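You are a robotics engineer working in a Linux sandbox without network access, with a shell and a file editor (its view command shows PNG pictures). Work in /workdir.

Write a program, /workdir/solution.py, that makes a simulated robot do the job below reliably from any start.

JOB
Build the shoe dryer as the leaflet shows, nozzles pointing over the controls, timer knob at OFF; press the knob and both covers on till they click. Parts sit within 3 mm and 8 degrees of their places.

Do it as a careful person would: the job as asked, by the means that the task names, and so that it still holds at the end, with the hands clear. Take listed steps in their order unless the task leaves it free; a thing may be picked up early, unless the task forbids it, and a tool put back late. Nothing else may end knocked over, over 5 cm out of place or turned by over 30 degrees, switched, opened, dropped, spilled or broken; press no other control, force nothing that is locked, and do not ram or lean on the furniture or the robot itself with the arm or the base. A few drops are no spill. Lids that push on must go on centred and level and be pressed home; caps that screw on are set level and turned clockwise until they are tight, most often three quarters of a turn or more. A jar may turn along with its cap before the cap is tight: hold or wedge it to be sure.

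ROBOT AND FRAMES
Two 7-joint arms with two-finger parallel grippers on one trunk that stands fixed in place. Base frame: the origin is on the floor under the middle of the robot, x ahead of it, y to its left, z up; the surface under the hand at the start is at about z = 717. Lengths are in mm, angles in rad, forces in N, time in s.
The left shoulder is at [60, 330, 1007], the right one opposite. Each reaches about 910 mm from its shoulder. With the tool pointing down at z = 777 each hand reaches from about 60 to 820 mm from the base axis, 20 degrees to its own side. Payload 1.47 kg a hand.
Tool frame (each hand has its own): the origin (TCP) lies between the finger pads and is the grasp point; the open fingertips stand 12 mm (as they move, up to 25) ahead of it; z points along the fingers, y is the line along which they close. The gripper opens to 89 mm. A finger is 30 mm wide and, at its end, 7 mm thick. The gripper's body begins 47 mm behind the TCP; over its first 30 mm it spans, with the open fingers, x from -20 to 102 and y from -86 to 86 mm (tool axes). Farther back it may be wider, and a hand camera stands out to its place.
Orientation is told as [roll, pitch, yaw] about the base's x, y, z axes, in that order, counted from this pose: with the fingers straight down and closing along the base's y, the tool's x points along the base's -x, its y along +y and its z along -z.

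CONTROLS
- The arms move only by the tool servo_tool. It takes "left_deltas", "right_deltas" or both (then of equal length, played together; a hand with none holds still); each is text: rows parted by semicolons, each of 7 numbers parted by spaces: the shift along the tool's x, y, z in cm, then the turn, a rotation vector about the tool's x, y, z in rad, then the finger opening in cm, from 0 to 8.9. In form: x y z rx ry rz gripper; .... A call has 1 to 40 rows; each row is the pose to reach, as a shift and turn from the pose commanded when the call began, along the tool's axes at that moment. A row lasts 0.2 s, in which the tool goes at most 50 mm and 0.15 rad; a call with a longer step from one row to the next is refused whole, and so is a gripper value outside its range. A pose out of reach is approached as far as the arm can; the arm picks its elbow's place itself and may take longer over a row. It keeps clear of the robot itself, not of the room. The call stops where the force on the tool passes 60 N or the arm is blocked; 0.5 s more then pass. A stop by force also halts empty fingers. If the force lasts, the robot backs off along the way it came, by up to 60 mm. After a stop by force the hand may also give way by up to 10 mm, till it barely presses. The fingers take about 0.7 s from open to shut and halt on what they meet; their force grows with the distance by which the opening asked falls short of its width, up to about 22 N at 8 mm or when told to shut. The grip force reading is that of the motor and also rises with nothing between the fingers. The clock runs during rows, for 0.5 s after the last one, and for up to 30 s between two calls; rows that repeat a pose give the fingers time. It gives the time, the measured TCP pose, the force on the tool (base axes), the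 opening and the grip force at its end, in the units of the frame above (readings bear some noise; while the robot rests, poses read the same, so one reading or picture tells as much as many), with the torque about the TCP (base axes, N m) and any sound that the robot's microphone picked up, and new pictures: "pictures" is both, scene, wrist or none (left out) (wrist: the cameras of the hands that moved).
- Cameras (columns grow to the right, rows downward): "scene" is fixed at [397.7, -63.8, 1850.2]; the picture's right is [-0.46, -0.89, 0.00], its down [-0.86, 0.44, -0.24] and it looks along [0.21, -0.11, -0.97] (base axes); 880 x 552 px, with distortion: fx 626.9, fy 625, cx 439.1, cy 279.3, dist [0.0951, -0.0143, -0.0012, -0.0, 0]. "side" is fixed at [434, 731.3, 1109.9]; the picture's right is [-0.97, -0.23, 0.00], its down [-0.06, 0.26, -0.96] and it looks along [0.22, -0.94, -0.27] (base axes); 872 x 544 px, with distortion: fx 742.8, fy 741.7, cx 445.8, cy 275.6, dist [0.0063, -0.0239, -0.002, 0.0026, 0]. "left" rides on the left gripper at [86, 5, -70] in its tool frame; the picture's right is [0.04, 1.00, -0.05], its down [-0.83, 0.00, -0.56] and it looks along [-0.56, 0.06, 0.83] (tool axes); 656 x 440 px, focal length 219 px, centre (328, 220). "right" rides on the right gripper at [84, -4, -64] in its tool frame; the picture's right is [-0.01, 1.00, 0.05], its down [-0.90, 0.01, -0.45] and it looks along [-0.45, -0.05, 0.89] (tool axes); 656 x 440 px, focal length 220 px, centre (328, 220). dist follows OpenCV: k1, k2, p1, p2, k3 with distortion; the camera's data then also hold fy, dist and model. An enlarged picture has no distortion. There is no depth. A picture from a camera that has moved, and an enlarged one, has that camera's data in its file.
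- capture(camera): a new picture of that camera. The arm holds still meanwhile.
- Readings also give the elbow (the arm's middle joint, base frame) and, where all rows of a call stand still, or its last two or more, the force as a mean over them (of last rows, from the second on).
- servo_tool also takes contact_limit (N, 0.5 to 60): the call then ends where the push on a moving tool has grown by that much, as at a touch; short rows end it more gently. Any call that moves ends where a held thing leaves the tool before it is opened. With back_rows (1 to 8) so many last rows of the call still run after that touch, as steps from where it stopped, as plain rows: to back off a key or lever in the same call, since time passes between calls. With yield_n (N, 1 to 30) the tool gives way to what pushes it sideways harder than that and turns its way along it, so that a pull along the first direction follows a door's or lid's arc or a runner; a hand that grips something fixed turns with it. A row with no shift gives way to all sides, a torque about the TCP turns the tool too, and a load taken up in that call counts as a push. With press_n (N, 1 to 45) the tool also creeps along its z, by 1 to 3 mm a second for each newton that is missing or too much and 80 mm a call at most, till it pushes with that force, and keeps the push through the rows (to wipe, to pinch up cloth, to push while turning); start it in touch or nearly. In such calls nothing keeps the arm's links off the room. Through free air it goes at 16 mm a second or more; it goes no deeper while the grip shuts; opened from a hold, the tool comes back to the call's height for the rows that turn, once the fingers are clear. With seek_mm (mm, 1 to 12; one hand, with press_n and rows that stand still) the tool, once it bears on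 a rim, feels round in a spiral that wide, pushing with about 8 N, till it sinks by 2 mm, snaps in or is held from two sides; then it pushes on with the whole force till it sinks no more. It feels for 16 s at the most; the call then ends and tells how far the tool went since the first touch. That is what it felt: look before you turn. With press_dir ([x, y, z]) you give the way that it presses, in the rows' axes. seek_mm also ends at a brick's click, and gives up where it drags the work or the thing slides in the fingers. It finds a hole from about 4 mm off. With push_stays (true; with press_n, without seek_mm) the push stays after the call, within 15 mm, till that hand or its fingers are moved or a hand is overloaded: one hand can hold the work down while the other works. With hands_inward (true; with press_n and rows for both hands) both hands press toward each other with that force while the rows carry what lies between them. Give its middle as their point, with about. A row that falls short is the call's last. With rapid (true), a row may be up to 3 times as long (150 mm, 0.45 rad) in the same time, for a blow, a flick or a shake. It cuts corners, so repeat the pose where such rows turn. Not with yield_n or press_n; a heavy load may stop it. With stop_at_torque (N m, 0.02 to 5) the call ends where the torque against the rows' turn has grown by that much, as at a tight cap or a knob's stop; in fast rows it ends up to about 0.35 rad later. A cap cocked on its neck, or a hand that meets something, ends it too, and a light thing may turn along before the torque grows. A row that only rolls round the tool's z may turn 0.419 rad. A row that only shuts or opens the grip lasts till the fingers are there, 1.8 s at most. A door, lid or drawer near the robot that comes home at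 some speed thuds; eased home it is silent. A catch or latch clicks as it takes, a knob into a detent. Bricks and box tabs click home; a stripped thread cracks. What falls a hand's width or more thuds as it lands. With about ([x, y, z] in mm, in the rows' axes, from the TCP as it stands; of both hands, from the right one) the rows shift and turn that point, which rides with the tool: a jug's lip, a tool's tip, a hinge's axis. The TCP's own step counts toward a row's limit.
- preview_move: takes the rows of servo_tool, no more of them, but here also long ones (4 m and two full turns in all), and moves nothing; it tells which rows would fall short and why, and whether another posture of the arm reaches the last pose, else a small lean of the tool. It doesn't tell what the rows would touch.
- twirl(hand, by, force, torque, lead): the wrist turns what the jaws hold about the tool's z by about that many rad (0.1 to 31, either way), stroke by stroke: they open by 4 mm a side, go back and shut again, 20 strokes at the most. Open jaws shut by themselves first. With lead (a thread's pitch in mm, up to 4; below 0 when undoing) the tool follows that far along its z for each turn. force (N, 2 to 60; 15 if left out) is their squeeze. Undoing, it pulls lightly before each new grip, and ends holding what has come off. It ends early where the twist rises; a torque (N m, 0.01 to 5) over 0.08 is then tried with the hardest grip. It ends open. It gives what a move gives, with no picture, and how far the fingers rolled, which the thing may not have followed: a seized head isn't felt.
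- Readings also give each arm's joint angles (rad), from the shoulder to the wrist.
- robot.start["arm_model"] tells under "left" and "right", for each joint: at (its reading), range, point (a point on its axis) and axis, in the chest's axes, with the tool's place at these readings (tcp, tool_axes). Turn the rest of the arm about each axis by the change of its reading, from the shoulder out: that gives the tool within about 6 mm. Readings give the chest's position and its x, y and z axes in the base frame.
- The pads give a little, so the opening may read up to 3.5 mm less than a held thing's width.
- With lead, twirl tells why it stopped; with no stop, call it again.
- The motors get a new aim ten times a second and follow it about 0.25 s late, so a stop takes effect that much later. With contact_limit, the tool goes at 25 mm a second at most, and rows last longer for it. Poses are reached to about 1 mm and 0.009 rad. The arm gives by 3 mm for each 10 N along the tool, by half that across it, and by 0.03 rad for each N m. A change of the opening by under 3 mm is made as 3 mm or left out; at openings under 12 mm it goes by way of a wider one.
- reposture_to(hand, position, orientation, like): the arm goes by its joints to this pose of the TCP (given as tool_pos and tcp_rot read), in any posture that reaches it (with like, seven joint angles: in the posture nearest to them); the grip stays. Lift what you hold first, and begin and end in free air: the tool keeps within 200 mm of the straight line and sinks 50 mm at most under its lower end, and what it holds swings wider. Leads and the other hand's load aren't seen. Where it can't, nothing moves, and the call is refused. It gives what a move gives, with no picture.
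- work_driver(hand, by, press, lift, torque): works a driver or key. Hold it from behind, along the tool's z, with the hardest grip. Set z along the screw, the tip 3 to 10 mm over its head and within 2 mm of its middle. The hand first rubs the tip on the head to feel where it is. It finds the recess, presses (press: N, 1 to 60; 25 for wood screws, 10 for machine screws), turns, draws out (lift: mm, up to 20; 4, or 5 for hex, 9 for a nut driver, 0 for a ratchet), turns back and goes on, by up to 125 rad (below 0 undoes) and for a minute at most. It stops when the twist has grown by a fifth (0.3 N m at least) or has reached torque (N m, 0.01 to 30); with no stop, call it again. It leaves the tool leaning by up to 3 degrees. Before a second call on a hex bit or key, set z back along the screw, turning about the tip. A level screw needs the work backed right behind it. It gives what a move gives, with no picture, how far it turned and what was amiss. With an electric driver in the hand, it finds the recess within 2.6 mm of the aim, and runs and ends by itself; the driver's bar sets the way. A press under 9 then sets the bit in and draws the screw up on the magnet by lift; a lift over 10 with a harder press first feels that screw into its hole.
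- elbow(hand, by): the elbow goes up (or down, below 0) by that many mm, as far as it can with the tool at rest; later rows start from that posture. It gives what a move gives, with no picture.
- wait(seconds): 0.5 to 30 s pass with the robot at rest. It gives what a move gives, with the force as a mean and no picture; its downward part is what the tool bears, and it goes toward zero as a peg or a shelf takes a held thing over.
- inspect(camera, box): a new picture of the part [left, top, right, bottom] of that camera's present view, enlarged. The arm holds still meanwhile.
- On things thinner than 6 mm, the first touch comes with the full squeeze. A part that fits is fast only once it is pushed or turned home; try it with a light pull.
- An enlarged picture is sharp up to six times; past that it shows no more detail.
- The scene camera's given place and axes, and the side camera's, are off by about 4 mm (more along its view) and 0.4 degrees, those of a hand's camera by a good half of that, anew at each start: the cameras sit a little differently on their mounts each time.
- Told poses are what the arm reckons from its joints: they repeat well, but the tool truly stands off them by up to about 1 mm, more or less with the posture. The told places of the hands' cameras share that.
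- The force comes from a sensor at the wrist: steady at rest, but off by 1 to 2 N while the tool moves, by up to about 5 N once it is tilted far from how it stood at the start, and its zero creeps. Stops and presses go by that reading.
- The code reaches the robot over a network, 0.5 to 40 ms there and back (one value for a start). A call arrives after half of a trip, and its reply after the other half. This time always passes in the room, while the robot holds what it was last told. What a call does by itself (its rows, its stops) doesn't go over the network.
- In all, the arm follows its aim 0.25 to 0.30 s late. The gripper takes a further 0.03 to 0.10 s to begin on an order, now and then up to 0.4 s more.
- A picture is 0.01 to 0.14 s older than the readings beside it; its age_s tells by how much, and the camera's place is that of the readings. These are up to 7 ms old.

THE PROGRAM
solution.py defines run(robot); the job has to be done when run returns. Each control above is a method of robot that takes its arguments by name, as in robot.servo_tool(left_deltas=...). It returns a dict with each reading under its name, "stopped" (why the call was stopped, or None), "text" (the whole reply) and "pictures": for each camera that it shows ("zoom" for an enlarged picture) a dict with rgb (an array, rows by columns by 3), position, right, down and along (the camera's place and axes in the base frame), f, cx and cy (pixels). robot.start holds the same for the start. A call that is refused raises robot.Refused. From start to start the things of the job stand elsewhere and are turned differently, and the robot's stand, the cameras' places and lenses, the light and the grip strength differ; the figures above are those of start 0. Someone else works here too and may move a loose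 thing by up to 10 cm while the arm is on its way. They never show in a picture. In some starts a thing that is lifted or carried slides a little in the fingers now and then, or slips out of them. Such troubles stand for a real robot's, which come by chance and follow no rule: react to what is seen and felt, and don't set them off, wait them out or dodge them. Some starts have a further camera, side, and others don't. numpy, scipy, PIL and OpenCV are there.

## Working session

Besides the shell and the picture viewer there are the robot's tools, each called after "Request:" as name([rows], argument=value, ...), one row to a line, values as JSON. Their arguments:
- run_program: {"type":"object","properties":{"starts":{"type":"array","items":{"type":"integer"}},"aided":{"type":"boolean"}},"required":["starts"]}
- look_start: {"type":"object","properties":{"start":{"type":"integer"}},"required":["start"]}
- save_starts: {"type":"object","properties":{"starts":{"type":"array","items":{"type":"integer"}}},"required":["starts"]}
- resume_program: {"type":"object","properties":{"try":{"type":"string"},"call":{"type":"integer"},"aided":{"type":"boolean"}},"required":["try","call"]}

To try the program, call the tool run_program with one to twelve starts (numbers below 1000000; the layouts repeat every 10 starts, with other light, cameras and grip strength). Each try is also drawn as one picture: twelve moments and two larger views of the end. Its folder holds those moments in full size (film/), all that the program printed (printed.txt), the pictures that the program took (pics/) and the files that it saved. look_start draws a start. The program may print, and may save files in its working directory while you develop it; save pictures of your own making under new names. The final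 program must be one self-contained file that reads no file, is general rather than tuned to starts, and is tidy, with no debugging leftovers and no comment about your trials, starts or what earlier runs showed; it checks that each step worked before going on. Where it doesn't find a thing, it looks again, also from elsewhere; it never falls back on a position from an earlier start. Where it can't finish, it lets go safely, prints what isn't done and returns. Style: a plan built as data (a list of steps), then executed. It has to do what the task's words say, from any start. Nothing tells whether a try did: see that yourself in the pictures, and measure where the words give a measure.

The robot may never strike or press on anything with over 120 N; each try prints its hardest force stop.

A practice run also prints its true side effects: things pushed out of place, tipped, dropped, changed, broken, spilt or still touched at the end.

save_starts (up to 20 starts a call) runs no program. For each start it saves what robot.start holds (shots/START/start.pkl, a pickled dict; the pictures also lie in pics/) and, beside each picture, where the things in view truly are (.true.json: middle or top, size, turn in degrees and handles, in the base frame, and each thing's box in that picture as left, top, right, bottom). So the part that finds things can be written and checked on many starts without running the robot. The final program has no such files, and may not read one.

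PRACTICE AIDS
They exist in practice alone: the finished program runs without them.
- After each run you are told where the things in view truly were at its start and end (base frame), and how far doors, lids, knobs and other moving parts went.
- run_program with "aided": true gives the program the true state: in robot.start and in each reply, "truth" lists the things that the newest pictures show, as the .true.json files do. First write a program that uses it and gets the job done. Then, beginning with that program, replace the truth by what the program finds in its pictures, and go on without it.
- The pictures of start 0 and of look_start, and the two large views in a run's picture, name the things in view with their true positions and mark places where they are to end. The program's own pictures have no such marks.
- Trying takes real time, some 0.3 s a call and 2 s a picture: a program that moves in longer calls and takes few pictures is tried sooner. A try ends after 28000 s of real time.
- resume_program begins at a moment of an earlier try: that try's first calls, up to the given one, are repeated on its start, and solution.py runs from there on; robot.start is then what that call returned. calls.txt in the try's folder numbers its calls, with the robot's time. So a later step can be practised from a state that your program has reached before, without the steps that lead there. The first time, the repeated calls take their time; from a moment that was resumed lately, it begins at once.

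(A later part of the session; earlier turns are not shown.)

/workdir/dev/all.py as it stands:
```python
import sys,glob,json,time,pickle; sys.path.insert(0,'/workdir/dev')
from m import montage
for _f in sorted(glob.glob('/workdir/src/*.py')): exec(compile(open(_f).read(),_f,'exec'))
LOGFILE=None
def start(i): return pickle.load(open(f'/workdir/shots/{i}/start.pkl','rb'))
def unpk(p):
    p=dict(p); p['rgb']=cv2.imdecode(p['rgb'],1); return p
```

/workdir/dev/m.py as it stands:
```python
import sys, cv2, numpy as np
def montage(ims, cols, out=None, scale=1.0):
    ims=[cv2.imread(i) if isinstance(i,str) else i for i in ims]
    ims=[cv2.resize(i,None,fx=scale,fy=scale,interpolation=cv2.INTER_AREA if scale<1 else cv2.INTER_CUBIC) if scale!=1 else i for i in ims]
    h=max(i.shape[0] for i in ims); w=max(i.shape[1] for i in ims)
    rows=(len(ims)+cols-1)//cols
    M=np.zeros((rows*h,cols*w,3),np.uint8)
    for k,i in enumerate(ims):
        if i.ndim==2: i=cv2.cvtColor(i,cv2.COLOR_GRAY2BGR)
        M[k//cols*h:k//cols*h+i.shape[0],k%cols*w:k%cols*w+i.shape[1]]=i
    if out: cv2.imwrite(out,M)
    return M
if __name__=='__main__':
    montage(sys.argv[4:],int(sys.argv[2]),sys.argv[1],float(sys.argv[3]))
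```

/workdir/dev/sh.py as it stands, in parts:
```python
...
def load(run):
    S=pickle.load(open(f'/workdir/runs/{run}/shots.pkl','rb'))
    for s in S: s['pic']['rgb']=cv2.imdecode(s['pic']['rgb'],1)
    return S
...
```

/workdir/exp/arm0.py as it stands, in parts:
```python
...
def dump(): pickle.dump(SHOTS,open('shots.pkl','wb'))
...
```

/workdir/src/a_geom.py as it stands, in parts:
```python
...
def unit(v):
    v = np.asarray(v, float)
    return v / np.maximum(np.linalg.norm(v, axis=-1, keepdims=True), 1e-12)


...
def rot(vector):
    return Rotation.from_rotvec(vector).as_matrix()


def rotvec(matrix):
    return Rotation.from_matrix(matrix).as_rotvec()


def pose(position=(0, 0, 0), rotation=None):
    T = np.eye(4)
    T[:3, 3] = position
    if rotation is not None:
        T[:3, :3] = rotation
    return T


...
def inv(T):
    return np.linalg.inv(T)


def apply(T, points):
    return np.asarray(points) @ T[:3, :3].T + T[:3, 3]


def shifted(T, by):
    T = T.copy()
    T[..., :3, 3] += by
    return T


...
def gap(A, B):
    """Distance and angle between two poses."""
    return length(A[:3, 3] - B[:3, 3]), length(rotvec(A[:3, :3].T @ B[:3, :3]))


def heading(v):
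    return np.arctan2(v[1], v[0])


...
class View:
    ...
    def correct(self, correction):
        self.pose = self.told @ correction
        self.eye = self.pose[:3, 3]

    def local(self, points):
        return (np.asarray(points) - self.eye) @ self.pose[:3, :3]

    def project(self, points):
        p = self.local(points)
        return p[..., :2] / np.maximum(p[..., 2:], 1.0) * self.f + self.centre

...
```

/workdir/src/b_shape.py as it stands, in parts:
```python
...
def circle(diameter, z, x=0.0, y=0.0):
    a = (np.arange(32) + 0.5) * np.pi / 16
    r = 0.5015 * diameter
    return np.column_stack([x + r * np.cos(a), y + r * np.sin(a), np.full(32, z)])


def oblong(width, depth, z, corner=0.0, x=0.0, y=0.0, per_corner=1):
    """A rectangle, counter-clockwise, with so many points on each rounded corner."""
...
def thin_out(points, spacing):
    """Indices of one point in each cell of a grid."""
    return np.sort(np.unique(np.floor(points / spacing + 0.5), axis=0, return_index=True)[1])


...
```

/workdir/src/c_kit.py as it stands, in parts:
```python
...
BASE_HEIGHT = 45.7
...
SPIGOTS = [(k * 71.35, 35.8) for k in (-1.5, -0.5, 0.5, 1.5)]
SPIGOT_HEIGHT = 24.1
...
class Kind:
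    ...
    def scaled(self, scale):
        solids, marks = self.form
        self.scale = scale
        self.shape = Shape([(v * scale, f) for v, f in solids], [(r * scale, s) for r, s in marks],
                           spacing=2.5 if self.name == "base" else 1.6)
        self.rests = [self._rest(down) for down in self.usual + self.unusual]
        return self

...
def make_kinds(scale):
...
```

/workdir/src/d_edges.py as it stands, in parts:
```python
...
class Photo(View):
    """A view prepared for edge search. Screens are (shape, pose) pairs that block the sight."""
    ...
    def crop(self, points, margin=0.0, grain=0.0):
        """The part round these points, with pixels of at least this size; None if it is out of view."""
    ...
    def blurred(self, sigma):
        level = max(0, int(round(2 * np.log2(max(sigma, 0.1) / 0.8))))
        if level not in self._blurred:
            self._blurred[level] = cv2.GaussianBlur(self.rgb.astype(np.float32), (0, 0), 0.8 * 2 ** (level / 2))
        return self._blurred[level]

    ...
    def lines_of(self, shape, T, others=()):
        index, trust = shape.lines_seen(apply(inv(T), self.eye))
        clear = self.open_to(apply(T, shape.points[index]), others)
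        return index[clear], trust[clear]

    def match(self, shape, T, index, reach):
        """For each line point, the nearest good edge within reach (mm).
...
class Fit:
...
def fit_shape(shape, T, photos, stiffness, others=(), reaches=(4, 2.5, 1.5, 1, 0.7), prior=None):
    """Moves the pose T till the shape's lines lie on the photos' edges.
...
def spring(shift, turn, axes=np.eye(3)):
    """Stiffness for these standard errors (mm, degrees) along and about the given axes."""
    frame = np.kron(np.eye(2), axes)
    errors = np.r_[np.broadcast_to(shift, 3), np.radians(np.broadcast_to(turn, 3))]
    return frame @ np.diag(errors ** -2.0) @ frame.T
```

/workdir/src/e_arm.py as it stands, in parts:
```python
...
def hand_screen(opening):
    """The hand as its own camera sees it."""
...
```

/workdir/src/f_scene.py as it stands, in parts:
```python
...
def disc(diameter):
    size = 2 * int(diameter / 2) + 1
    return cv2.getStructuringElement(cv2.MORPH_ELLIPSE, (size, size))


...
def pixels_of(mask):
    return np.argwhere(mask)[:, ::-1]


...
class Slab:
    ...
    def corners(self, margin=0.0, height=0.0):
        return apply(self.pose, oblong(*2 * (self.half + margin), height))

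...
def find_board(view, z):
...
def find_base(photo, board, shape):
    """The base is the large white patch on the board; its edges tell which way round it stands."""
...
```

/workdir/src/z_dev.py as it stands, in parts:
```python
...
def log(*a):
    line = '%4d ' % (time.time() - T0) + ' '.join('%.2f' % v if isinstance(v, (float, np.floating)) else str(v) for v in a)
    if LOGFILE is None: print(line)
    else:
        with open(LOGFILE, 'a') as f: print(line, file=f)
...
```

```bash
cd /workdir; cut -c1-170 runs/007_start12/log.txt; python3 - <<'EOF'
exec(open('/workdir/dev/all.py').read())
ims=[]
for i in (10,11,12,13,14,15,16,17,8,19):
    D=pickle.load(open(f'runs/007_start{i}/survey.pkl','rb'))
    ph=Photo(unpk(D['scene'])); b=find_board(ph,725); im=ph.rgb[...,::-1].copy(); cv2.polylines(im,[ph.project(b.corners()).astype(np.int32)],True,(0,0,255))
    if i in (12,17,19): ims.append(cv2.resize(im,(656,440)))
for i in (10,11,13,16,17,19):
    D=pickle.load(open(f'runs/007_start{i}/survey.pkl','rb'))
    ims.append(unpk(D['near'][-1][0]['pic'])['rgb'][...,::-1])
montage(ims,3,'v/a.png',0.8)
EOF
```

```text
   3    #2 t=7 l 33  at [ 300.2  329.9 1017. ] err [ 0.2 -0.1 -0.1] 0.003 o 29.90 F [ 0.  -0.2 -0.2] elb 1  
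   8    #3 t=14 r 29  at [ 299.6 -329.8 1016.9] err [-0.4  0.2 -0.2] 0.004 o 29.90 F [ 0.1 -0.1  0.1] elb 117  
   9 reposture right [ 0.18 -0.87 -0.13  2.58 -0.1   1.42 -1.09] [-125.1 -370.9 1235.9] [-127.13 -329.58 1238.58]
  10 base in scene [np.float64(0.87), np.float64(0.87), np.float64(0.51), np.float64(0.27)] [805.9 -19.5 715.3] yaw -79.9 tilt 0.0
  19 mosaic (1626, 2040, 3)
  21 no view left [787.84 -31.41 770.7 ]
  22 no view left [787.84 -31.41 770.7 ]
  24 no view left [787.84 -31.41 770.7 ]
  26 no view left [645.88 395.5  785.  ]
  26 no way home
```

View /workdir/v/a.png

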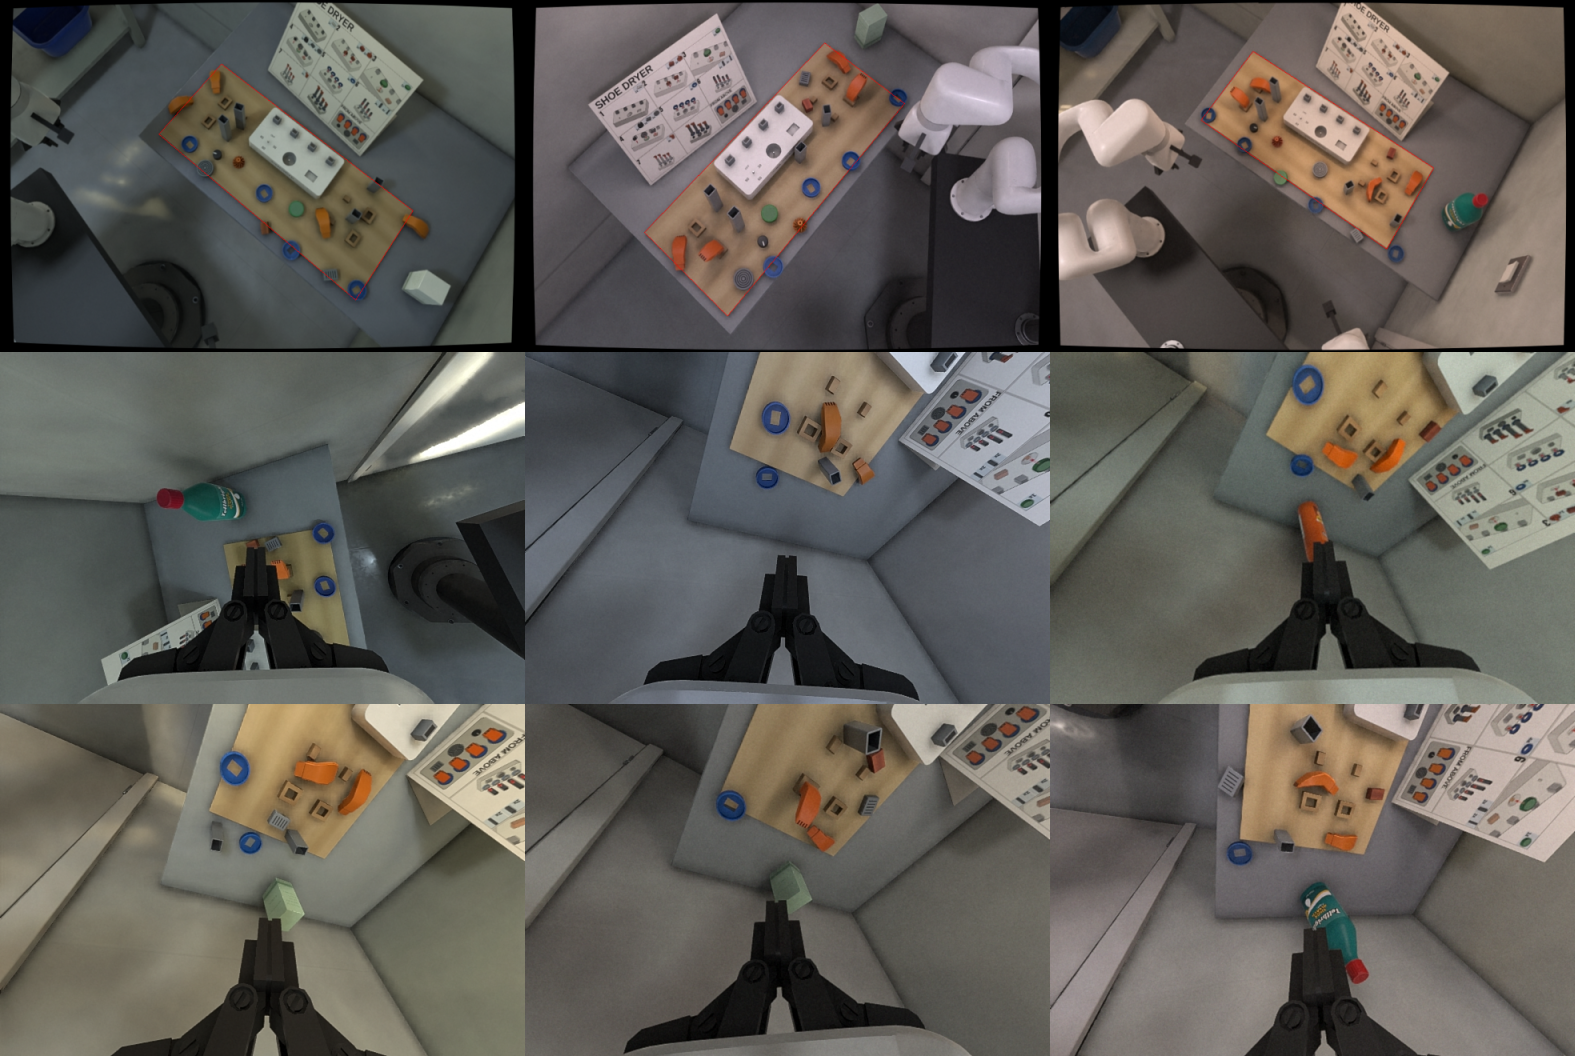

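```bash
cd /workdir && cat >> src/f_scene.py <<'EOF'


# ======================================================================================
# Several views together: the cameras' true places, and what stands round the work
# ======================================================================================

def locate_base(photo, shape, guess):
    """The base of scale 1 as one roughly known camera sees it."""
    toward = unit(guess[:3, 3] - photo.eye)
    coarse = photo.crop(apply(guess, shape.corners), 40, 1.0)
    if coarse is None:
        return Fit(guess, 0.0, 0.0, np.inf)
    loose = spring(25, 2)
    fits = [fit_shape(shape, shifted(guess, up * Z + ahead * toward), [coarse], loose, reaches=(10, 7, 4, 2.5, 1.5))
            for up, ahead in ((0, 0), (12, 0), (-12, 0), (0, 15), (0, -15))]
    return fit_shape(shape, max(fits, key=lambda fit: fit.support).pose, [photo], loose, reaches=(1.5, 1, 0.7))


def calibrate(sightings, guess):
    """The base's pose, the kit's scale and each camera's correction, from (camera, photo, fit) triples."""
    marks = np.vstack([oblong(250, 110, 0), [(*at, SPIGOT_HEIGHT) for at in SPIGOTS]])
    cameras = sorted({camera for camera, _, _ in sightings})
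    seen = [photo.local(apply(fit.pose, marks)) for _, photo, fit in sightings]
    errors = np.concatenate([[4, 4, 8, 0.007, 0.007, 0.007] if camera == "scene" else [2.5] * 3 + [0.005] * 3
                             for camera in cameras])

    def unpack(x):
        steps = (x[5:] * errors).reshape(-1, 6)
        return (pose(x[:3], rot(Z * x[3])), x[4],
                {camera: pose(step[:3], rot(step[3:])) for camera, step in zip(cameras, steps)})

    def misses(x):
        base, scale, corrections = unpack(x)
        found = [np.cross(apply(inv(photo.told @ corrections[camera]) @ base, scale * marks), unit(points)).ravel()
                 for (camera, photo, _), points in zip(sightings, seen)]
        return np.r_[np.concatenate(found) / 0.25, x[5:]]

    first = np.r_[guess[:3, 3], heading(guess[:, 0]), 1, np.zeros(len(errors))]
    solution = least_squares(misses, first, loss="soft_l1", f_scale=2.0, x_scale="jac")
    log('calibrated', solution.x[:5].round(3).tolist(), 'rms', 0.25 * solution.fun.std(), (solution.x[5:] * errors * np.tile([1, 1, 1, 57, 57, 57], len(cameras))).round(1))  #DEV
    return unpack(solution.x)


def edge_points(photo, neighbours):
    """Points in space of the edges in a picture, found again in pictures from a little aside."""
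    def free_image(view):
        image = view.blurred(0.8).copy()
        hand = np.zeros(view.size[::-1], np.uint8)
        for shape, T in view.screens:
            for triangle in np.clip(view.project(apply(T, shape.triangles)), -2e4, 2e4):
                cv2.fillConvexPoly(hand, triangle.astype(np.int32), 1)
        image[cv2.dilate(hand, disc(9)) > 0] = np.nan
        return np.log(image + 12)

    grid = np.array(list(itertools.product((-2, 0, 2), repeat=2)))

    def patches(image, pixels):
        values = cv2.remap(image, (pixels[:, None] + grid).astype(np.float32), None, cv2.INTER_LINEAR,
                           borderValue=[np.nan] * 3)
        mean = values.mean(1, keepdims=True)
        return (values - 0.6 * mean - 0.3 * mean.mean(2, keepdims=True)).reshape(len(pixels), -1), values.std(1).mean(1)

    image = free_image(photo)
    dx, dy = (np.nan_to_num(250 * cv2.Sobel(image, -1, *order)).astype(np.int16) for order in ((1, 0), (0, 1)))
    pixels = pixels_of(cv2.Canny(dx, dy, 45, 90, L2gradient=True))
    pixels = pixels[thin_out(pixels, 2)][:30000]
    if not len(pixels):
        return np.zeros((0, 3))
    own, contrast = patches(image, pixels)
    rays = photo.rays(pixels)
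    rays /= (rays @ photo.pose[:3, 2])[:, None]
    nearness = np.linspace(1 / 3000, 1 / 130, 130)
    costs = np.empty((len(nearness), len(neighbours), len(pixels)), np.float32)
    for k, view in enumerate(neighbours):
        image = free_image(view)
        for n, near in enumerate(nearness):
            costs[n, k] = np.abs(patches(image, view.project(photo.eye + rays / near))[0] - own).mean(1)
    count = np.isfinite(costs).sum(1)
    costs = np.where(count >= 2, np.nansum(costs, 1) / np.maximum(count, 1), 9.0)
    best = costs.argmin(0)
    rival = np.where(np.abs(np.arange(len(nearness))[:, None] - best) > 3, costs, 9.0).min(0)
    sure = (costs.min(0) < 0.45 * contrast) & (rival > 1.6 * costs.min(0) + 0.004)
    return photo.eye + rays[sure] / nearness[best[sure], None]
EOF
cat > dev/t_cal.py <<'EOF'
exec(open('/workdir/dev/all.py').read())
K=make_kinds(1.0); ims=[]
def hp(x,C={}): return Photo(unpk(x['pic']),C.get(x['side']),[(hand_screen(x['opening']),x['tool'])])
for i in (10,11,13,14,15,16,17,8,19):
    D=pickle.load(open(f'runs/007_start{i}/survey.pkl','rb')); t=time.time()
    ph=Photo(unpk(D['scene'])); b=find_board(ph,725); B=find_base(ph,b,K['base'].shape)
    P=[(x['side'],hp(x)) for x in D['cal']]+[('scene',Photo(unpk(D['mosaic'])).crop(apply(B,K['base'].shape.corners),50))]
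    S=[(c,p,locate_base(p,K['base'].shape,B)) for c,p in P]
    print(i,[round(float(f.support),2) for _,_,f in S],'%.1f'%(time.time()-t))
    B,sc,C=calibrate(S,B); pickle.dump((B,sc,C),open(f'runs/007_start{i}/cal.pkl','wb'))
    ph.correct(C['scene']); b=find_board(ph,B[2,3]-BASE_HEIGHT*sc); t=time.time()
    pts=[]
    for grp in D['near']:
        V=[hp(x,C) for x in grp]
        for k in (0,2): pts.append(edge_points(V[k],V[:k]+V[k+1:]))
    pts=np.vstack(pts); print(len(pts),'%.1f'%(time.time()-t)); np.save(f'runs/007_start{i}/pts.npy',pts)
    q=apply(inv(b.pose),pts); im=np.full((500,800,3),255,np.uint8)
    for x,y,z in q[np.argsort(q[:,2])]:
        c=(200,200,200) if z<-25 else (120,120,120) if z<15 else tuple(int(v) for v in cv2.applyColorMap(np.uint8([[min(z/330*255,255)]]),cv2.COLORMAP_JET)[0,0])
        cv2.circle(im,(int(400+x/2),int(330-y/2)),1,c,-1)
    ims.append(im)
montage(ims,3,'v/a.png',0.8)
EOF
python3 dev/t_cal.py | grep -v 'base in'
```

```text
10 [0.39, 0.55, 0.89, 0.75, 0.49, 0.35, 0.91] 1.8
   2 calibrated [745.746, -243.596, 764.885, -1.81, 0.386] rms 3.31 [  15.9   -0.5  182.7    0.4   -1.8    0.6   -4.6  -19.1  182.7    0.8   -0.     0.4 -113.7  -68.3  697.5    0.2   -0.6    0.3]
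24216 21.3
11 [0.92, 0.35, 0.94, 0.95, 0.9, 0.62, 0.94] 1.7
  30 calibrated [754.876, 86.944, 784.627, -1.5, 0.962] rms 2.79 [-2.3 10.3  0.6  1.5  0.1  0.3  5.7 -1.2 -0.4 -0.4 -1.   0.5 -2.6 -2.1 22.   0.1 -0.1  0.5]
22416 15.5
13 [0.93, 0.83, 0.93, 0.91, 0.91, 0.93, 0.92] 1.7
  71 calibrated [744.523, -146.171, 768.05, -1.726, 1.007] rms 0.12 [-1.  -3.1  2.7 -0.1  0.2 -0.1  0.8  0.2  0.7  0.1 -0.1 -0.4  1.5 -0.3  2.2  0.2  0.3  0.1]
21979 15.9
14 [0.91, 0.95, 0.94, 0.92, 0.91, 0.92, 0.91] 1.6
 110 calibrated [785.51, 12.478, 767.912, -1.438, 1.022] rms 0.13 [ 0.8 -0.9  2.  -0.3 -0.2 -0.2 -0.7 -1.1  0.7  0.1  0.2 -0.5  0.6  1.2 -0.  -0.3  0.  -0.2]
26288 16.6
15 [0.93, 0.91, 0.95, 0.95, 0.96, 0.94, 0.93] 1.6
 160 calibrated [744.611, 172.452, 769.272, -1.394, 0.976] rms 0.20 [-0.9  0.3  2.4  0.  -0.   0.1  0.4  1.   1.5 -0.2 -0.3 -0.1  0.2 -0.6  3.8 -0.1  0.2 -0.2]
28512 16.1
16 [0.89, 0.91, 0.93, 0.9, 0.93, 0.94, 0.95] 1.8
 211 calibrated [765.995, -2.314, 773.508, -1.503, 0.941] rms 0.46 [-2.4  0.9  0.8 -0.1  0.6  0.   0.1 -3.4  1.8 -0.1 -0.2 -0.   0.4 -0.5 15.7  0.2  0.2  0.2]
24751 16.6
17 [0.86, 0.89, 0.85, 0.9, 0.92, 0.93, 0.93] 1.8
 255 calibrated [696.023, -391.152, 784.553, -2.149, 1.024] rms 0.30 [ 4.1 -1.  -1.1 -0.3 -0.4  0.2  0.6  1.5  0.1 -0.1 -0.2  0.7 -3.4 -2.1  4.8  0.5 -0.1  0.8]
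20611 15.4
8 [0.9, 0.88, 0.83, 0.89, 0.92, 0.93, 0.89] 1.6
 291 calibrated [777.456, -19.898, 765.001, -1.511, 0.959] rms 0.10 [ 1.3  1.4  1.1  0.1  0.  -0.2 -2.3  3.3 -1.1 -0.   0.1 -0.1 -0.1 -1.5 -3.1  0.2 -0.2 -0.1]
24616 15.2
19 [0.91, 0.91, 0.92, 0.92, 0.93, 0.92, 0.93] 1.5
 337 calibrated [753.069, 167.325, 764.125, -1.373, 0.979] rms 0.19 [-0.6  2.3 -2.2 -0.1  0.1  0.   2.6 -0.8  3.2  0.1  0.1  0.2  0.9  1.2 -1.9 -0.2  0.2  0.2]
31745 16.6
```

View /workdir/v/a.png

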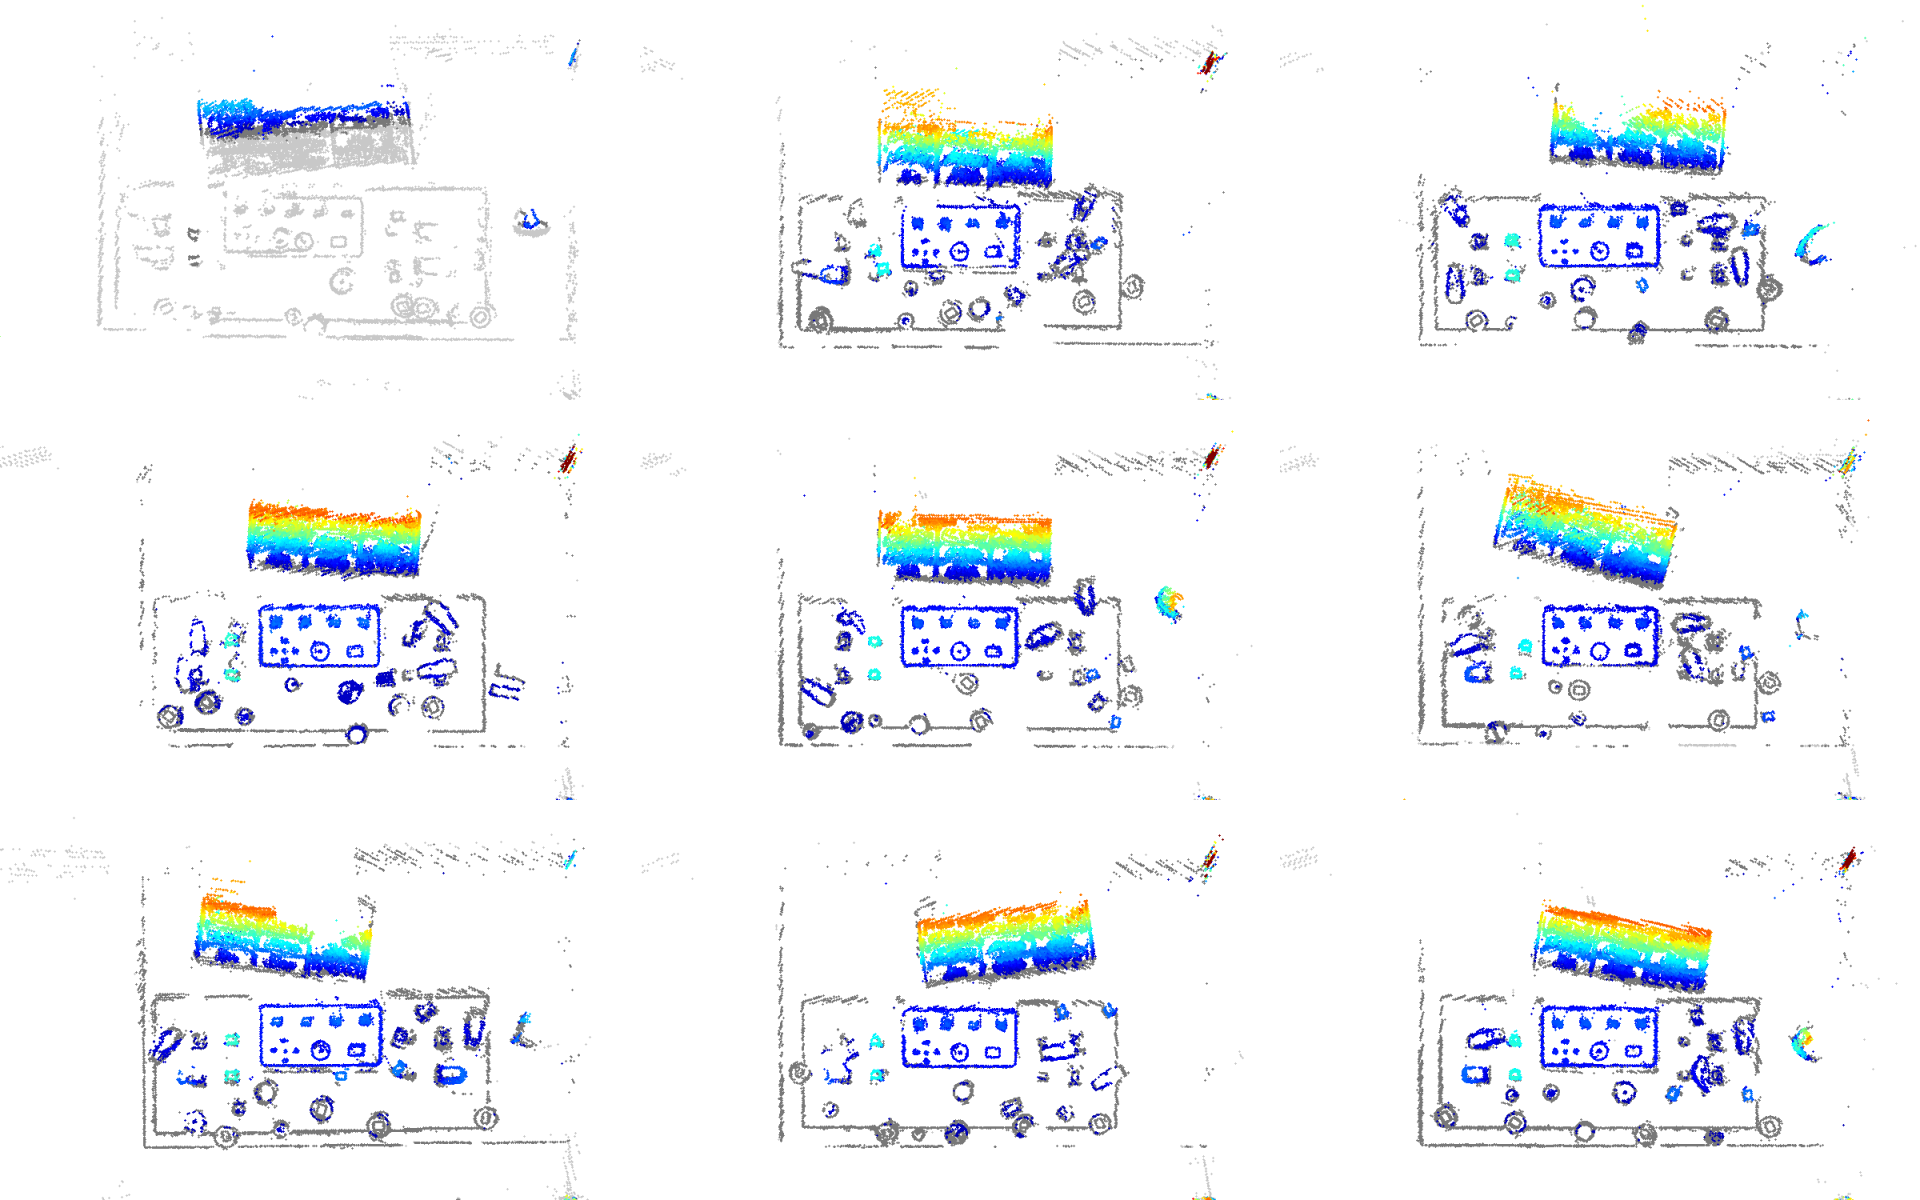

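```bash
cd /workdir && python3 - <<'EOF'
p='src/f_scene.py'; s=open(p).read()
a=s.index("def locate_base"); b=s.index("def calibrate")
s=s[:a]+'''def locate_base(photo, shape, guess):
    """The base as one roughly known camera sees it."""
    best = Fit(guess, 0.0, 0.0, np.inf)
    coarse, loose = photo.crop(apply(guess, shape.corners), 60, 1.0), spring(25, 2)
    for offset in sorted(itertools.product((0, 18, -18), repeat=3), key=length):
        if coarse is not None and best.support < 0.8:
            rough = fit_shape(shape, shifted(guess, offset), [coarse], loose, reaches=(12, 9, 6, 4, 2.5))
            best = max(best, fit_shape(shape, rough.pose, [photo], loose, reaches=(2.5, 1.5, 1, 0.7, 0.7)),
                       key=lambda fit: fit.support)
    return best


'''+s[b:]
s=s.replace("    return unpack(solution.x)","    log('   per view', (0.25 * solution.fun[:24 * len(seen)].reshape(-1, 24).std(1)).round(2))  #DEV\n    return unpack(solution.x)")
open(p,'w').write(s)
p='dev/t_cal.py'; s=open(p).read()
s=s[:s.index("    ph.correct(C['scene'])")]
s+='''    for c,p,f in S[:-1]:
        p.correct(C[c]); K2=K['base'].scaled(sc); f=fit_shape(K2.shape,B,[p],spring(5,1)); print('     ',c,(f.pose[:3,3]-B[:3,3]).round(1),np.degrees(rotvec(f.pose[:3,:3]@B[:3,:3].T)).round(2),round(f.support,2)) if i in (16,17,15) else 0
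    K['base'].scaled(1)
'''
open(p,'w').write(s)
EOF
python3 dev/t_cal.py | grep -v 'base in'; head -8 runs/007_start16/log.txt | cut -c1-140
```

```text
10 [0.95, 0.91, 0.89, 0.91, 0.91, 0.95, 0.91] 1.7
   1 calibrated [744.767, -227.314, 770.573, -1.801, 1.002] rms 0.22 [ 1.6 -0.1  1.5 -0.1 -0.2  0.1 -1.  -1.9  1.  -0.2 -0.2 -0.1 -0.7  3.6 -4.3 -0.6 -0.2 -0.4]
   1    per view [0.14 0.07 0.06 0.25 0.11 0.29 0.01]
11 [0.92, 0.92, 0.94, 0.95, 0.91, 0.93, 0.94] 1.0
   3 calibrated [753.684, 87.406, 784.235, -1.489, 0.982] rms 0.33 [ 0.4  2.  -3.6  0.1 -0.2 -0.2  2.9 -0.  -5.6 -0.1 -0.4  0.1 -1.8  0.4 -0.5 -0.1 -0.2 -0.1]
   3    per view [0.07 0.26 0.31 0.19 0.25 0.59 0.02]
13 [0.93, 0.83, 0.93, 0.91, 0.91, 0.93, 0.92] 0.8
   5 calibrated [744.525, -146.173, 768.047, -1.726, 1.007] rms 0.12 [-1.  -3.1  2.7 -0.1  0.2 -0.1  0.8  0.2  0.7  0.1 -0.1 -0.4  1.5 -0.3  2.1  0.2  0.3  0.1]
   5    per view [0.16 0.14 0.13 0.03 0.07 0.07 0.02]
14 [0.91, 0.95, 0.94, 0.92, 0.91, 0.92, 0.91] 0.8
   6 calibrated [785.511, 12.478, 767.913, -1.438, 1.022] rms 0.13 [ 0.8 -0.9  2.  -0.3 -0.2 -0.2 -0.7 -1.1  0.7  0.1  0.2 -0.5  0.6  1.2  0.  -0.3  0.  -0.2]
   6    per view [0.11 0.17 0.16 0.07 0.14 0.11 0.01]
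15 [0.93, 0.91, 0.95, 0.95, 0.96, 0.94, 0.93] 0.8
   8 calibrated [744.611, 172.45, 769.272, -1.394, 0.976] rms 0.20 [-0.9  0.3  2.4  0.  -0.   0.1  0.5  1.   1.5 -0.2 -0.3 -0.1  0.2 -0.5  3.8 -0.1  0.2 -0.2]
   8    per view [0.3  0.11 0.23 0.23 0.27 0.11 0.03]
      left [ 0.5 -0.3  0.1] [0.13 0.1  0.02] 0.93
      left [-0.  -0.2 -0.3] [ 0.1  -0.03  0.02] 0.91
      left [ 0.4 -0.2 -0. ] [-0.09 -0.01 -0.01] 0.95
      right [-0.2  0.3  0.2] [0.06 0.18 0.03] 0.95
      right [-0.5  0.  -0.1] [ 0.07  0.1  -0.01] 0.96
      right [-0.4 -0.6  0.2] [-0.02 -0.16 -0.1 ] 0.94
16 [0.89, 0.91, 0.93, 0.9, 0.93, 0.94, 0.95] 0.9
  10 calibrated [765.994, -2.313, 773.509, -1.503, 0.941] rms 0.46 [-2.4  0.9  0.8 -0.1  0.6  0.   0.1 -3.4  1.8 -0.1 -0.2 -0.   0.4 -0.5 15.7  0.2  0.2  0.2]
  10    per view [0.75 0.52 0.22 0.21 0.55 0.51 0.02]
      left [-1.1  0.5 -0.8] [ 0.    0.55 -0.1 ] 0.89
      left [-0.7 -1.1  0.7] [0.2  0.05 0.19] 0.92
      left [-0.4  0.3  0.3] [ 0.17 -0.13  0.22] 0.92
      right [ 0.1  0.4 -0.7] [ 0.02  0.14 -0.02] 0.9
      right [ 1.   0.8 -0.1] [-0.16 -0.35 -0.08] 0.92
      right [ 1.1 -0.2 -0.5] [ 0.09 -0.31 -0.11] 0.94
17 [0.86, 0.89, 0.85, 0.9, 0.92, 0.93, 0.93] 1.1
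  12 calibrated [696.02, -391.15, 784.558, -2.149, 1.024] rms 0.30 [ 4.1 -1.  -1.1 -0.3 -0.4  0.2  0.6  1.5  0.1 -0.1 -0.2  0.7 -3.5 -2.1  4.7  0.5 -0.1  0.8]
  12    per view [0.32 0.37 0.29 0.22 0.12 0.22 0.05]
      left [-0.2 -0.5  0.4] [0.19 0.15 0.06] 0.85
      left [-1.1  0.3 -0.2] [-0.24 -0.53  0.24] 0.89
      left [-0.5 -0.1 -0.3] [-0.01  0.16  0.02] 0.86
      right [ 0.4 -0.1 -0.2] [-0.   -0.52  0.03] 0.9
      right [ 0.2  0.1 -0. ] [-0.06  0.04 -0.02] 0.92
      right [0.3 0.3 0.1] [0.4  0.22 0.1 ] 0.93
8 [0.9, 0.88, 0.84, 0.89, 0.92, 0.93, 0.89] 1.0
  13 calibrated [777.456, -19.896, 765.001, -1.511, 0.959] rms 0.10 [ 1.3  1.4  1.1  0.1  0.  -0.1 -2.3  3.3 -1.1 -0.   0.1 -0.1 -0.1 -1.5 -3.1  0.2 -0.2 -0.1]
  13    per view [0.07 0.06 0.07 0.1  0.09 0.07 0.02]
19 [0.91, 0.91, 0.92, 0.92, 0.92, 0.92, 0.93] 0.7
  15 calibrated [753.068, 167.325, 764.126, -1.373, 0.979] rms 0.19 [-0.6  2.3 -2.2 -0.1  0.1  0.   2.6 -0.8  3.2  0.1  0.1  0.2  0.9  1.2 -1.9 -0.2  0.2  0.2]
  15    per view [0.24 0.23 0.11 0.1  0.24 0.14 0.01]
   4    #2 t=7 l 31  at [ 300.5  329.6 1017.2] err [ 0.5 -0.4  0.3] 0.003 o 29.90 F [ 0.4 -0.5 -0.2] elb 134  
   5 reposture left [ 0.19 -0.86 -0.13  2.57 -0.1   1.43 -1.08] [-123.9  372.  1237.1] [-125.9   330.46 1239.42]
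   9    #4 t=15 r 31  at [ 299.4 -330.2 1016.5] err [-0.6 -0.2 -0.4] 0.003 o 29.90 F [-0.4  0.3 -0.1] elb 113  
  10 reposture right [ 0.09 -0.86 -0.06  2.58 -0.05  1.42 -1.15] [-126.1 -350.  1239. ] [-126.91 -329.79 1238.59]
  11 base in scene [np.float64(0.88), np.float64(0.88), np.float64(0.52), np.float64(0.27)] [780.1   9.4 723.7] yaw -86.0 tilt 0.0
  21 mosaic (1275, 2127, 3)
  23    #16 t=21 l 16  at [742.4  73.2 944. ] err [ 0.5 -0.1  1.5] 0.004 o 0.00 F [0.  0.4 0.5] elb 6  
  27    #19 t=25 l 15  at [680.5   7.5 940.2] err [0.3 0.  0.9] 0.004 o 0.00 F [ 0.3  0.  -0.2] elb 6  
```

```bash
cd /workdir && python3 - <<'EOF'
exec(open('/workdir/dev/all.py').read())
K=make_kinds(1.0)
def hp(x,C={}): return Photo(unpk(x['pic']),C.get(x['side']),[(hand_screen(x['opening']),x['tool'])])
for i in (16,17,11,8):
    D=pickle.load(open(f'runs/007_start{i}/survey.pkl','rb')); B,sc,C=pickle.load(open(f'runs/007_start{i}/cal.pkl','rb')); K['base'].scaled(sc)
    print(i)
    for a,b in zip(D['cal'],D['wide']):
        p,q=hp(a,C),hp(b,C); fs=[fit_shape(K['base'].shape,B,[v],spring(5,1),reaches=(3,2,1,.7,.7)) for v in (p,q)]
        # residual of the edges, and best focal length
        out=[]
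        f0=p.f
        for df in (-.02,-.01,0,.01,.02):
            p.f=f0*(1+df); f=fit_shape(K['base'].shape,fs[0].pose,[p],spring(20,3),reaches=(3,2,1,.7,.7)); sh=K['base'].shape
            idx,tr=p.lines_of(sh,f.pose); pl,cl=p.match(sh,f.pose,idx,1); miss=np.sum(pl*(apply(f.pose,sh.points[idx])-p.eye),1); out.append(np.mean(np.minimum(np.abs(miss[cl>.6]),.5)))
        print('  ',a['side'],'age',a['pic']['age_s'],b['pic']['age_s'],'told moved',np.round(gap(p.told,q.told),4).tolist(),'fit moved',np.round(gap(fs[0].pose,fs[1].pose),4).tolist(),np.round(out,3).tolist())
EOF
```

```text
16
   left age 0.083 0.076 told moved [0.2449, 0.0005] fit moved [0.9245, 0.0004] [0.155, 0.149, 0.15, 0.155, 0.163]
   left age 0.099 0.093 told moved [0.0, 0.0003] fit moved [0.1945, 0.0016] [0.168, 0.139, 0.127, 0.141, 0.169]
   left age 0.1 0.093 told moved [0.469, 0.0003] fit moved [0.6268, 0.0048] [0.226, 0.169, 0.132, 0.161, 0.218]
   right age 0.084 0.077 told moved [0.3606, 0.0003] fit moved [0.2426, 0.0006] [0.151, 0.148, 0.148, 0.152, 0.157]
   right age 0.1 0.094 told moved [0.1732, 0.0005] fit moved [1.2724, 0.0011] [0.147, 0.129, 0.124, 0.14, 0.162]
   right age 0.101 0.094 told moved [0.0, 0.0005] fit moved [0.2586, 0.0011] [0.18, 0.136, 0.1, 0.106, 0.157]
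17
   left age 0.037 0.023 told moved [0.1, 0.0003] fit moved [0.2756, 0.0009] [0.241, 0.196, 0.16, 0.176, 0.221]
   left age 0.018 0.038 told moved [0.0, 0.0002] fit moved [0.1408, 0.0007] [0.182, 0.165, 0.164, 0.177, 0.2]
   left age 0.044 0.021 told moved [0.1414, 0.0002] fit moved [0.1041, 0.0006] [0.22, 0.19, 0.161, 0.177, 0.211]
   right age 0.042 0.039 told moved [0.1414, 0.0006] fit moved [0.2045, 0.0048] [0.172, 0.168, 0.18, 0.194, 0.21]
   right age 0.051 0.038 told moved [0.0, 0.0001] fit moved [0.0863, 0.0012] [0.121, 0.106, 0.102, 0.112, 0.128]
   right age 0.049 0.036 told moved [0.1414, 0.0002] fit moved [0.3967, 0.0042] [0.18, 0.134, 0.108, 0.136, 0.18]
11
   left age 0.087 0.103 told moved [0.2449, 0.0] fit moved [0.4543, 0.0011] [0.176, 0.153, 0.143, 0.144, 0.161]
   left age 0.092 0.108 told moved [0.2, 0.0006] fit moved [0.5463, 0.0013] [0.15, 0.135, 0.125, 0.127, 0.141]
   left age 0.097 0.103 told moved [0.1414, 0.0003] fit moved [0.3277, 0.0013] [0.198, 0.151, 0.116, 0.129, 0.16]
   right age 0.103 0.086 told moved [0.2236, 0.0002] fit moved [0.6143, 0.0003] [0.161, 0.137, 0.116, 0.106, 0.113]
   right age 0.085 0.102 told moved [0.1732, 0.0004] fit moved [0.4798, 0.0015] [0.155, 0.135, 0.136, 0.148, 0.166]
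   right age 0.09 0.106 told moved [0.2236, 0.0006] fit moved [0.1991, 0.0015] [0.202, 0.155, 0.146, 0.181, 0.219]
8
   left age 0.034 0.017 told moved [0.2828, 0.0003] fit moved [0.355, 0.0037] [0.15, 0.149, 0.15, 0.153, 0.154]
   left age 0.034 0.018 told moved [0.6481, 0.0009] fit moved [0.5946, 0.0014] [0.227, 0.188, 0.177, 0.201, 0.236]
   left age 0.044 0.028 told moved [0.2236, 0.0004] fit moved [0.2416, 0.0017] [0.2, 0.155, 0.129, 0.164, 0.197]
   right age 0.042 0.026 told moved [0.7874, 0.0019] fit moved [0.8323, 0.002] [0.166, 0.161, 0.159, 0.16, 0.164]
   right age 0.04 0.023 told moved [0.0, 0.0003] fit moved [0.1113, 0.0015] [0.146, 0.121, 0.113, 0.134, 0.162]
   right age 0.036 0.02 told moved [0.2449, 0.0009] fit moved [0.1041, 0.0016] [0.169, 0.139, 0.112, 0.125, 0.153]
```

```bash
cd /workdir && cat > dev/t_cal.py <<'EOF'
exec(open('/workdir/dev/all.py').read())
K=make_kinds(1.0); ims=[]
def hp(x,C={}): return Photo(unpk(x['pic']),C.get(x['side']),[(hand_screen(x['opening']),x['tool'])])
for i in (10,11,13,14,15,16,17,8,19):
    D=pickle.load(open(f'runs/007_start{i}/survey.pkl','rb')); t=time.time()
    ph=Photo(unpk(D['scene'])); b=find_board(ph,725); B=find_base(ph,b,K['base'].shape)
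    P=[(x['side'],hp(x)) for x in D['wide']]+[('scene',Photo(unpk(D['mosaic'])).crop(apply(B,K['base'].shape.corners),50))]
    S=[(c,p,locate_base(p,K['base'].shape,B)) for c,p in P]
    print(i); B,sc,C=calibrate(S,B)
    for g in D['near']:
        p=hp(g[2]); f=locate_base(p,K['base'].shape,B)
        if f.support>.75: S.append((g[2]['side'],p,f))
    B,sc,C=calibrate(S,B); pickle.dump((B,sc,C),open(f'runs/007_start{i}/cal.pkl','wb'))
EOF
python3 dev/t_cal.py | grep -v 'base in' | cut -c1-190
```

```text
10
   1 calibrated [745.056, -227.176, 770.234, -1.801, 1.005] rms 0.18 [ 1.8 -0.3  1.2 -0.1 -0.4  0.1 -0.3 -1.9  0.5 -0.1 -0.3 -0.1 -0.6  3.8 -7.2 -0.6 -0.2 -0.4]
   1    per view [0.17 0.1  0.14 0.15 0.05 0.19 0.01]
   1 calibrated [745.004, -227.246, 770.439, -1.8, 1.003] rms 0.19 [ 1.1 -0.5  1.9 -0.2 -0.2  0.1 -1.  -2.6  1.  -0.3 -0.1 -0.1 -0.7  3.6 -4.6 -0.6 -0.2 -0.4]
   1    per view [0.17 0.09 0.19 0.2  0.08 0.22 0.01 0.06 0.11]
11
   3 calibrated [753.562, 87.402, 783.883, -1.489, 0.982] rms 0.39 [ 0.3  1.4 -3.5  0.  -0.1 -0.2  3.7 -0.  -5.8 -0.1 -0.5  0.1 -1.8  0.5 -0.6 -0.1 -0.2 -0.1]
   3    per view [0.08 0.21 0.24 0.19 0.34 0.76 0.02]
   3 calibrated [753.559, 87.467, 783.685, -1.489, 0.986] rms 0.34 [-0.3  0.8 -4.1 -0.1 -0.  -0.1  2.5  0.2 -7.  -0.  -0.3  0.1 -1.9  0.9 -4.2 -0.1 -0.2 -0.1]
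   3    per view [0.13 0.23 0.26 0.08 0.42 0.66 0.02 0.11 0.11 0.17]
13
   4 calibrated [744.565, -146.259, 768.05, -1.725, 1.009] rms 0.16 [-1.4 -2.8  2.5 -0.   0.3 -0.1  0.8  0.3  0.4  0.1 -0.1 -0.4  1.5 -0.1  0.2  0.2  0.3  0.1]
   4    per view [0.19 0.2  0.2  0.06 0.13 0.11 0.02]
   4 calibrated [744.491, -146.228, 768.097, -1.731, 1.01] rms 0.17 [-0.4 -2.5  1.6  0.   0.   0.1  1.7  0.2 -0.   0.1 -0.3 -0.1  0.9 -0.2 -1.2  0.2  0.3  0.4]
   4    per view [0.21 0.28 0.2  0.14 0.11 0.12 0.02 0.11 0.13 0.13]
14
   5 calibrated [785.396, 12.375, 767.466, -1.437, 1.022] rms 0.18 [ 1.1 -0.8  2.3 -0.2 -0.2 -0.2 -1.4 -1.1  0.9  0.1  0.2 -0.5  0.7  1.2  0.4 -0.3  0.  -0.3]
   5    per view [0.13 0.13 0.21 0.16 0.28 0.13 0.01]
   5 calibrated [785.465, 12.377, 767.395, -1.445, 1.019] rms 0.18 [ 2.1 -1.5  3.2 -0.4 -0.4  0.1 -0.4 -0.9  2.1  0.1 -0.  -0.1 -0.1  1.   3.6 -0.3  0.   0.1]
   5    per view [0.18 0.15 0.18 0.18 0.33 0.21 0.01 0.08 0.16 0.08]
15
   6 calibrated [744.592, 172.449, 769.265, -1.395, 0.977] rms 0.13 [-1.   0.3  2.2  0.  -0.   0.1  0.2  1.3  1.2 -0.2 -0.2 -0.1  0.2 -0.5  2.2 -0.1  0.2 -0.2]
   6    per view [0.17 0.08 0.17 0.11 0.13 0.11 0.03]
   6 calibrated [744.595, 172.454, 769.207, -1.398, 0.981] rms 0.13 [-1.2  0.5  1.2  0.   0.   0.3  0.4  1.4  0.2 -0.2 -0.2  0.1 -0.1 -0.2 -2.1 -0.1  0.2 -0. ]
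   6    per view [0.21 0.07 0.18 0.12 0.15 0.07 0.03 0.12 0.07 0.1 ]
16
   7 calibrated [766.112, -2.548, 773.25, -1.503, 0.946] rms 0.36 [-2.3  1.4 -0.2 -0.   0.5 -0.   0.7 -3.   0.4 -0.1 -0.3 -0.   0.6 -0.3 10.4  0.2  0.2  0.2]
   7    per view [0.45 0.57 0.16 0.12 0.21 0.42 0.02]
   7 calibrated [766.089, -2.583, 772.925, -1.509, 0.959] rms 0.42 [-1.3  1.1 -3.  -0.   0.2  0.3 -0.1 -2.  -3.1  0.1 -0.1  0.2  0.3  0.5 -3.6  0.2  0.3  0.5]
   7    per view [0.3  0.72 0.2  0.16 0.29 0.36 0.03 0.17 0.6  0.14]
17
   8 calibrated [696.161, -391.151, 784.234, -2.151, 1.025] rms 0.33 [ 4.7 -1.5 -1.1 -0.3 -0.5  0.2  0.6  1.5  0.3 -0.1 -0.2  0.8 -3.9 -2.   4.4  0.5 -0.1  0.9]
   8    per view [0.4  0.42 0.28 0.3  0.12 0.23 0.06]
   9 calibrated [696.605, -391.124, 783.37, -2.136, 1.028] rms 0.38 [ 2.1 -3.  -1.1 -0.4  0.  -0.2  0.4  1.3  0.   0.  -0.1  0.  -1.2 -1.8  1.5  0.5 -0.1  0.1]
   9    per view [0.53 0.49 0.44 0.21 0.16 0.16 0.01 0.6  0.12 0.15]
8
  10 calibrated [777.584, -20.145, 764.595, -1.51, 0.961] rms 0.11 [ 1.   1.2  1.1  0.1  0.  -0.1 -2.2  3.6 -1.2  0.1  0.1 -0.2 -0.3 -1.5 -4.8  0.1 -0.2 -0.1]
  10    per view [0.07 0.06 0.05 0.13 0.14 0.11 0.02]
  10 calibrated [777.53, -20.22, 764.509, -1.513, 0.964] rms 0.13 [ 1.4  1.   0.2  0.  -0.1 -0.1 -2.1  3.6 -2.2  0.   0.   0.  -0.4 -1.6 -8.1  0.2 -0.2  0. ]
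  10    per view [0.1  0.04 0.05 0.13 0.11 0.22 0.02 0.14 0.09 0.14]
19
  11 calibrated [752.853, 167.451, 764.464, -1.372, 0.978] rms 0.15 [-0.3  2.5 -2.  -0.1  0.1 -0.1  1.9 -0.8  3.4  0.1  0.2  0.1  1.   1.2 -1.6 -0.2  0.2  0.1]
  11    per view [0.2  0.15 0.1  0.15 0.19 0.1  0.01]
  11 calibrated [752.965, 167.545, 764.04, -1.372, 0.977] rms 0.18 [-0.5  2.6 -0.9 -0.   0.1 -0.   2.4 -0.5  4.2  0.2  0.1  0.1  1.   0.9  1.6 -0.2  0.2  0.1]
  11    per view [0.14 0.16 0.21 0.16 0.23 0.13 0.01 0.11 0.24 0.14]
```

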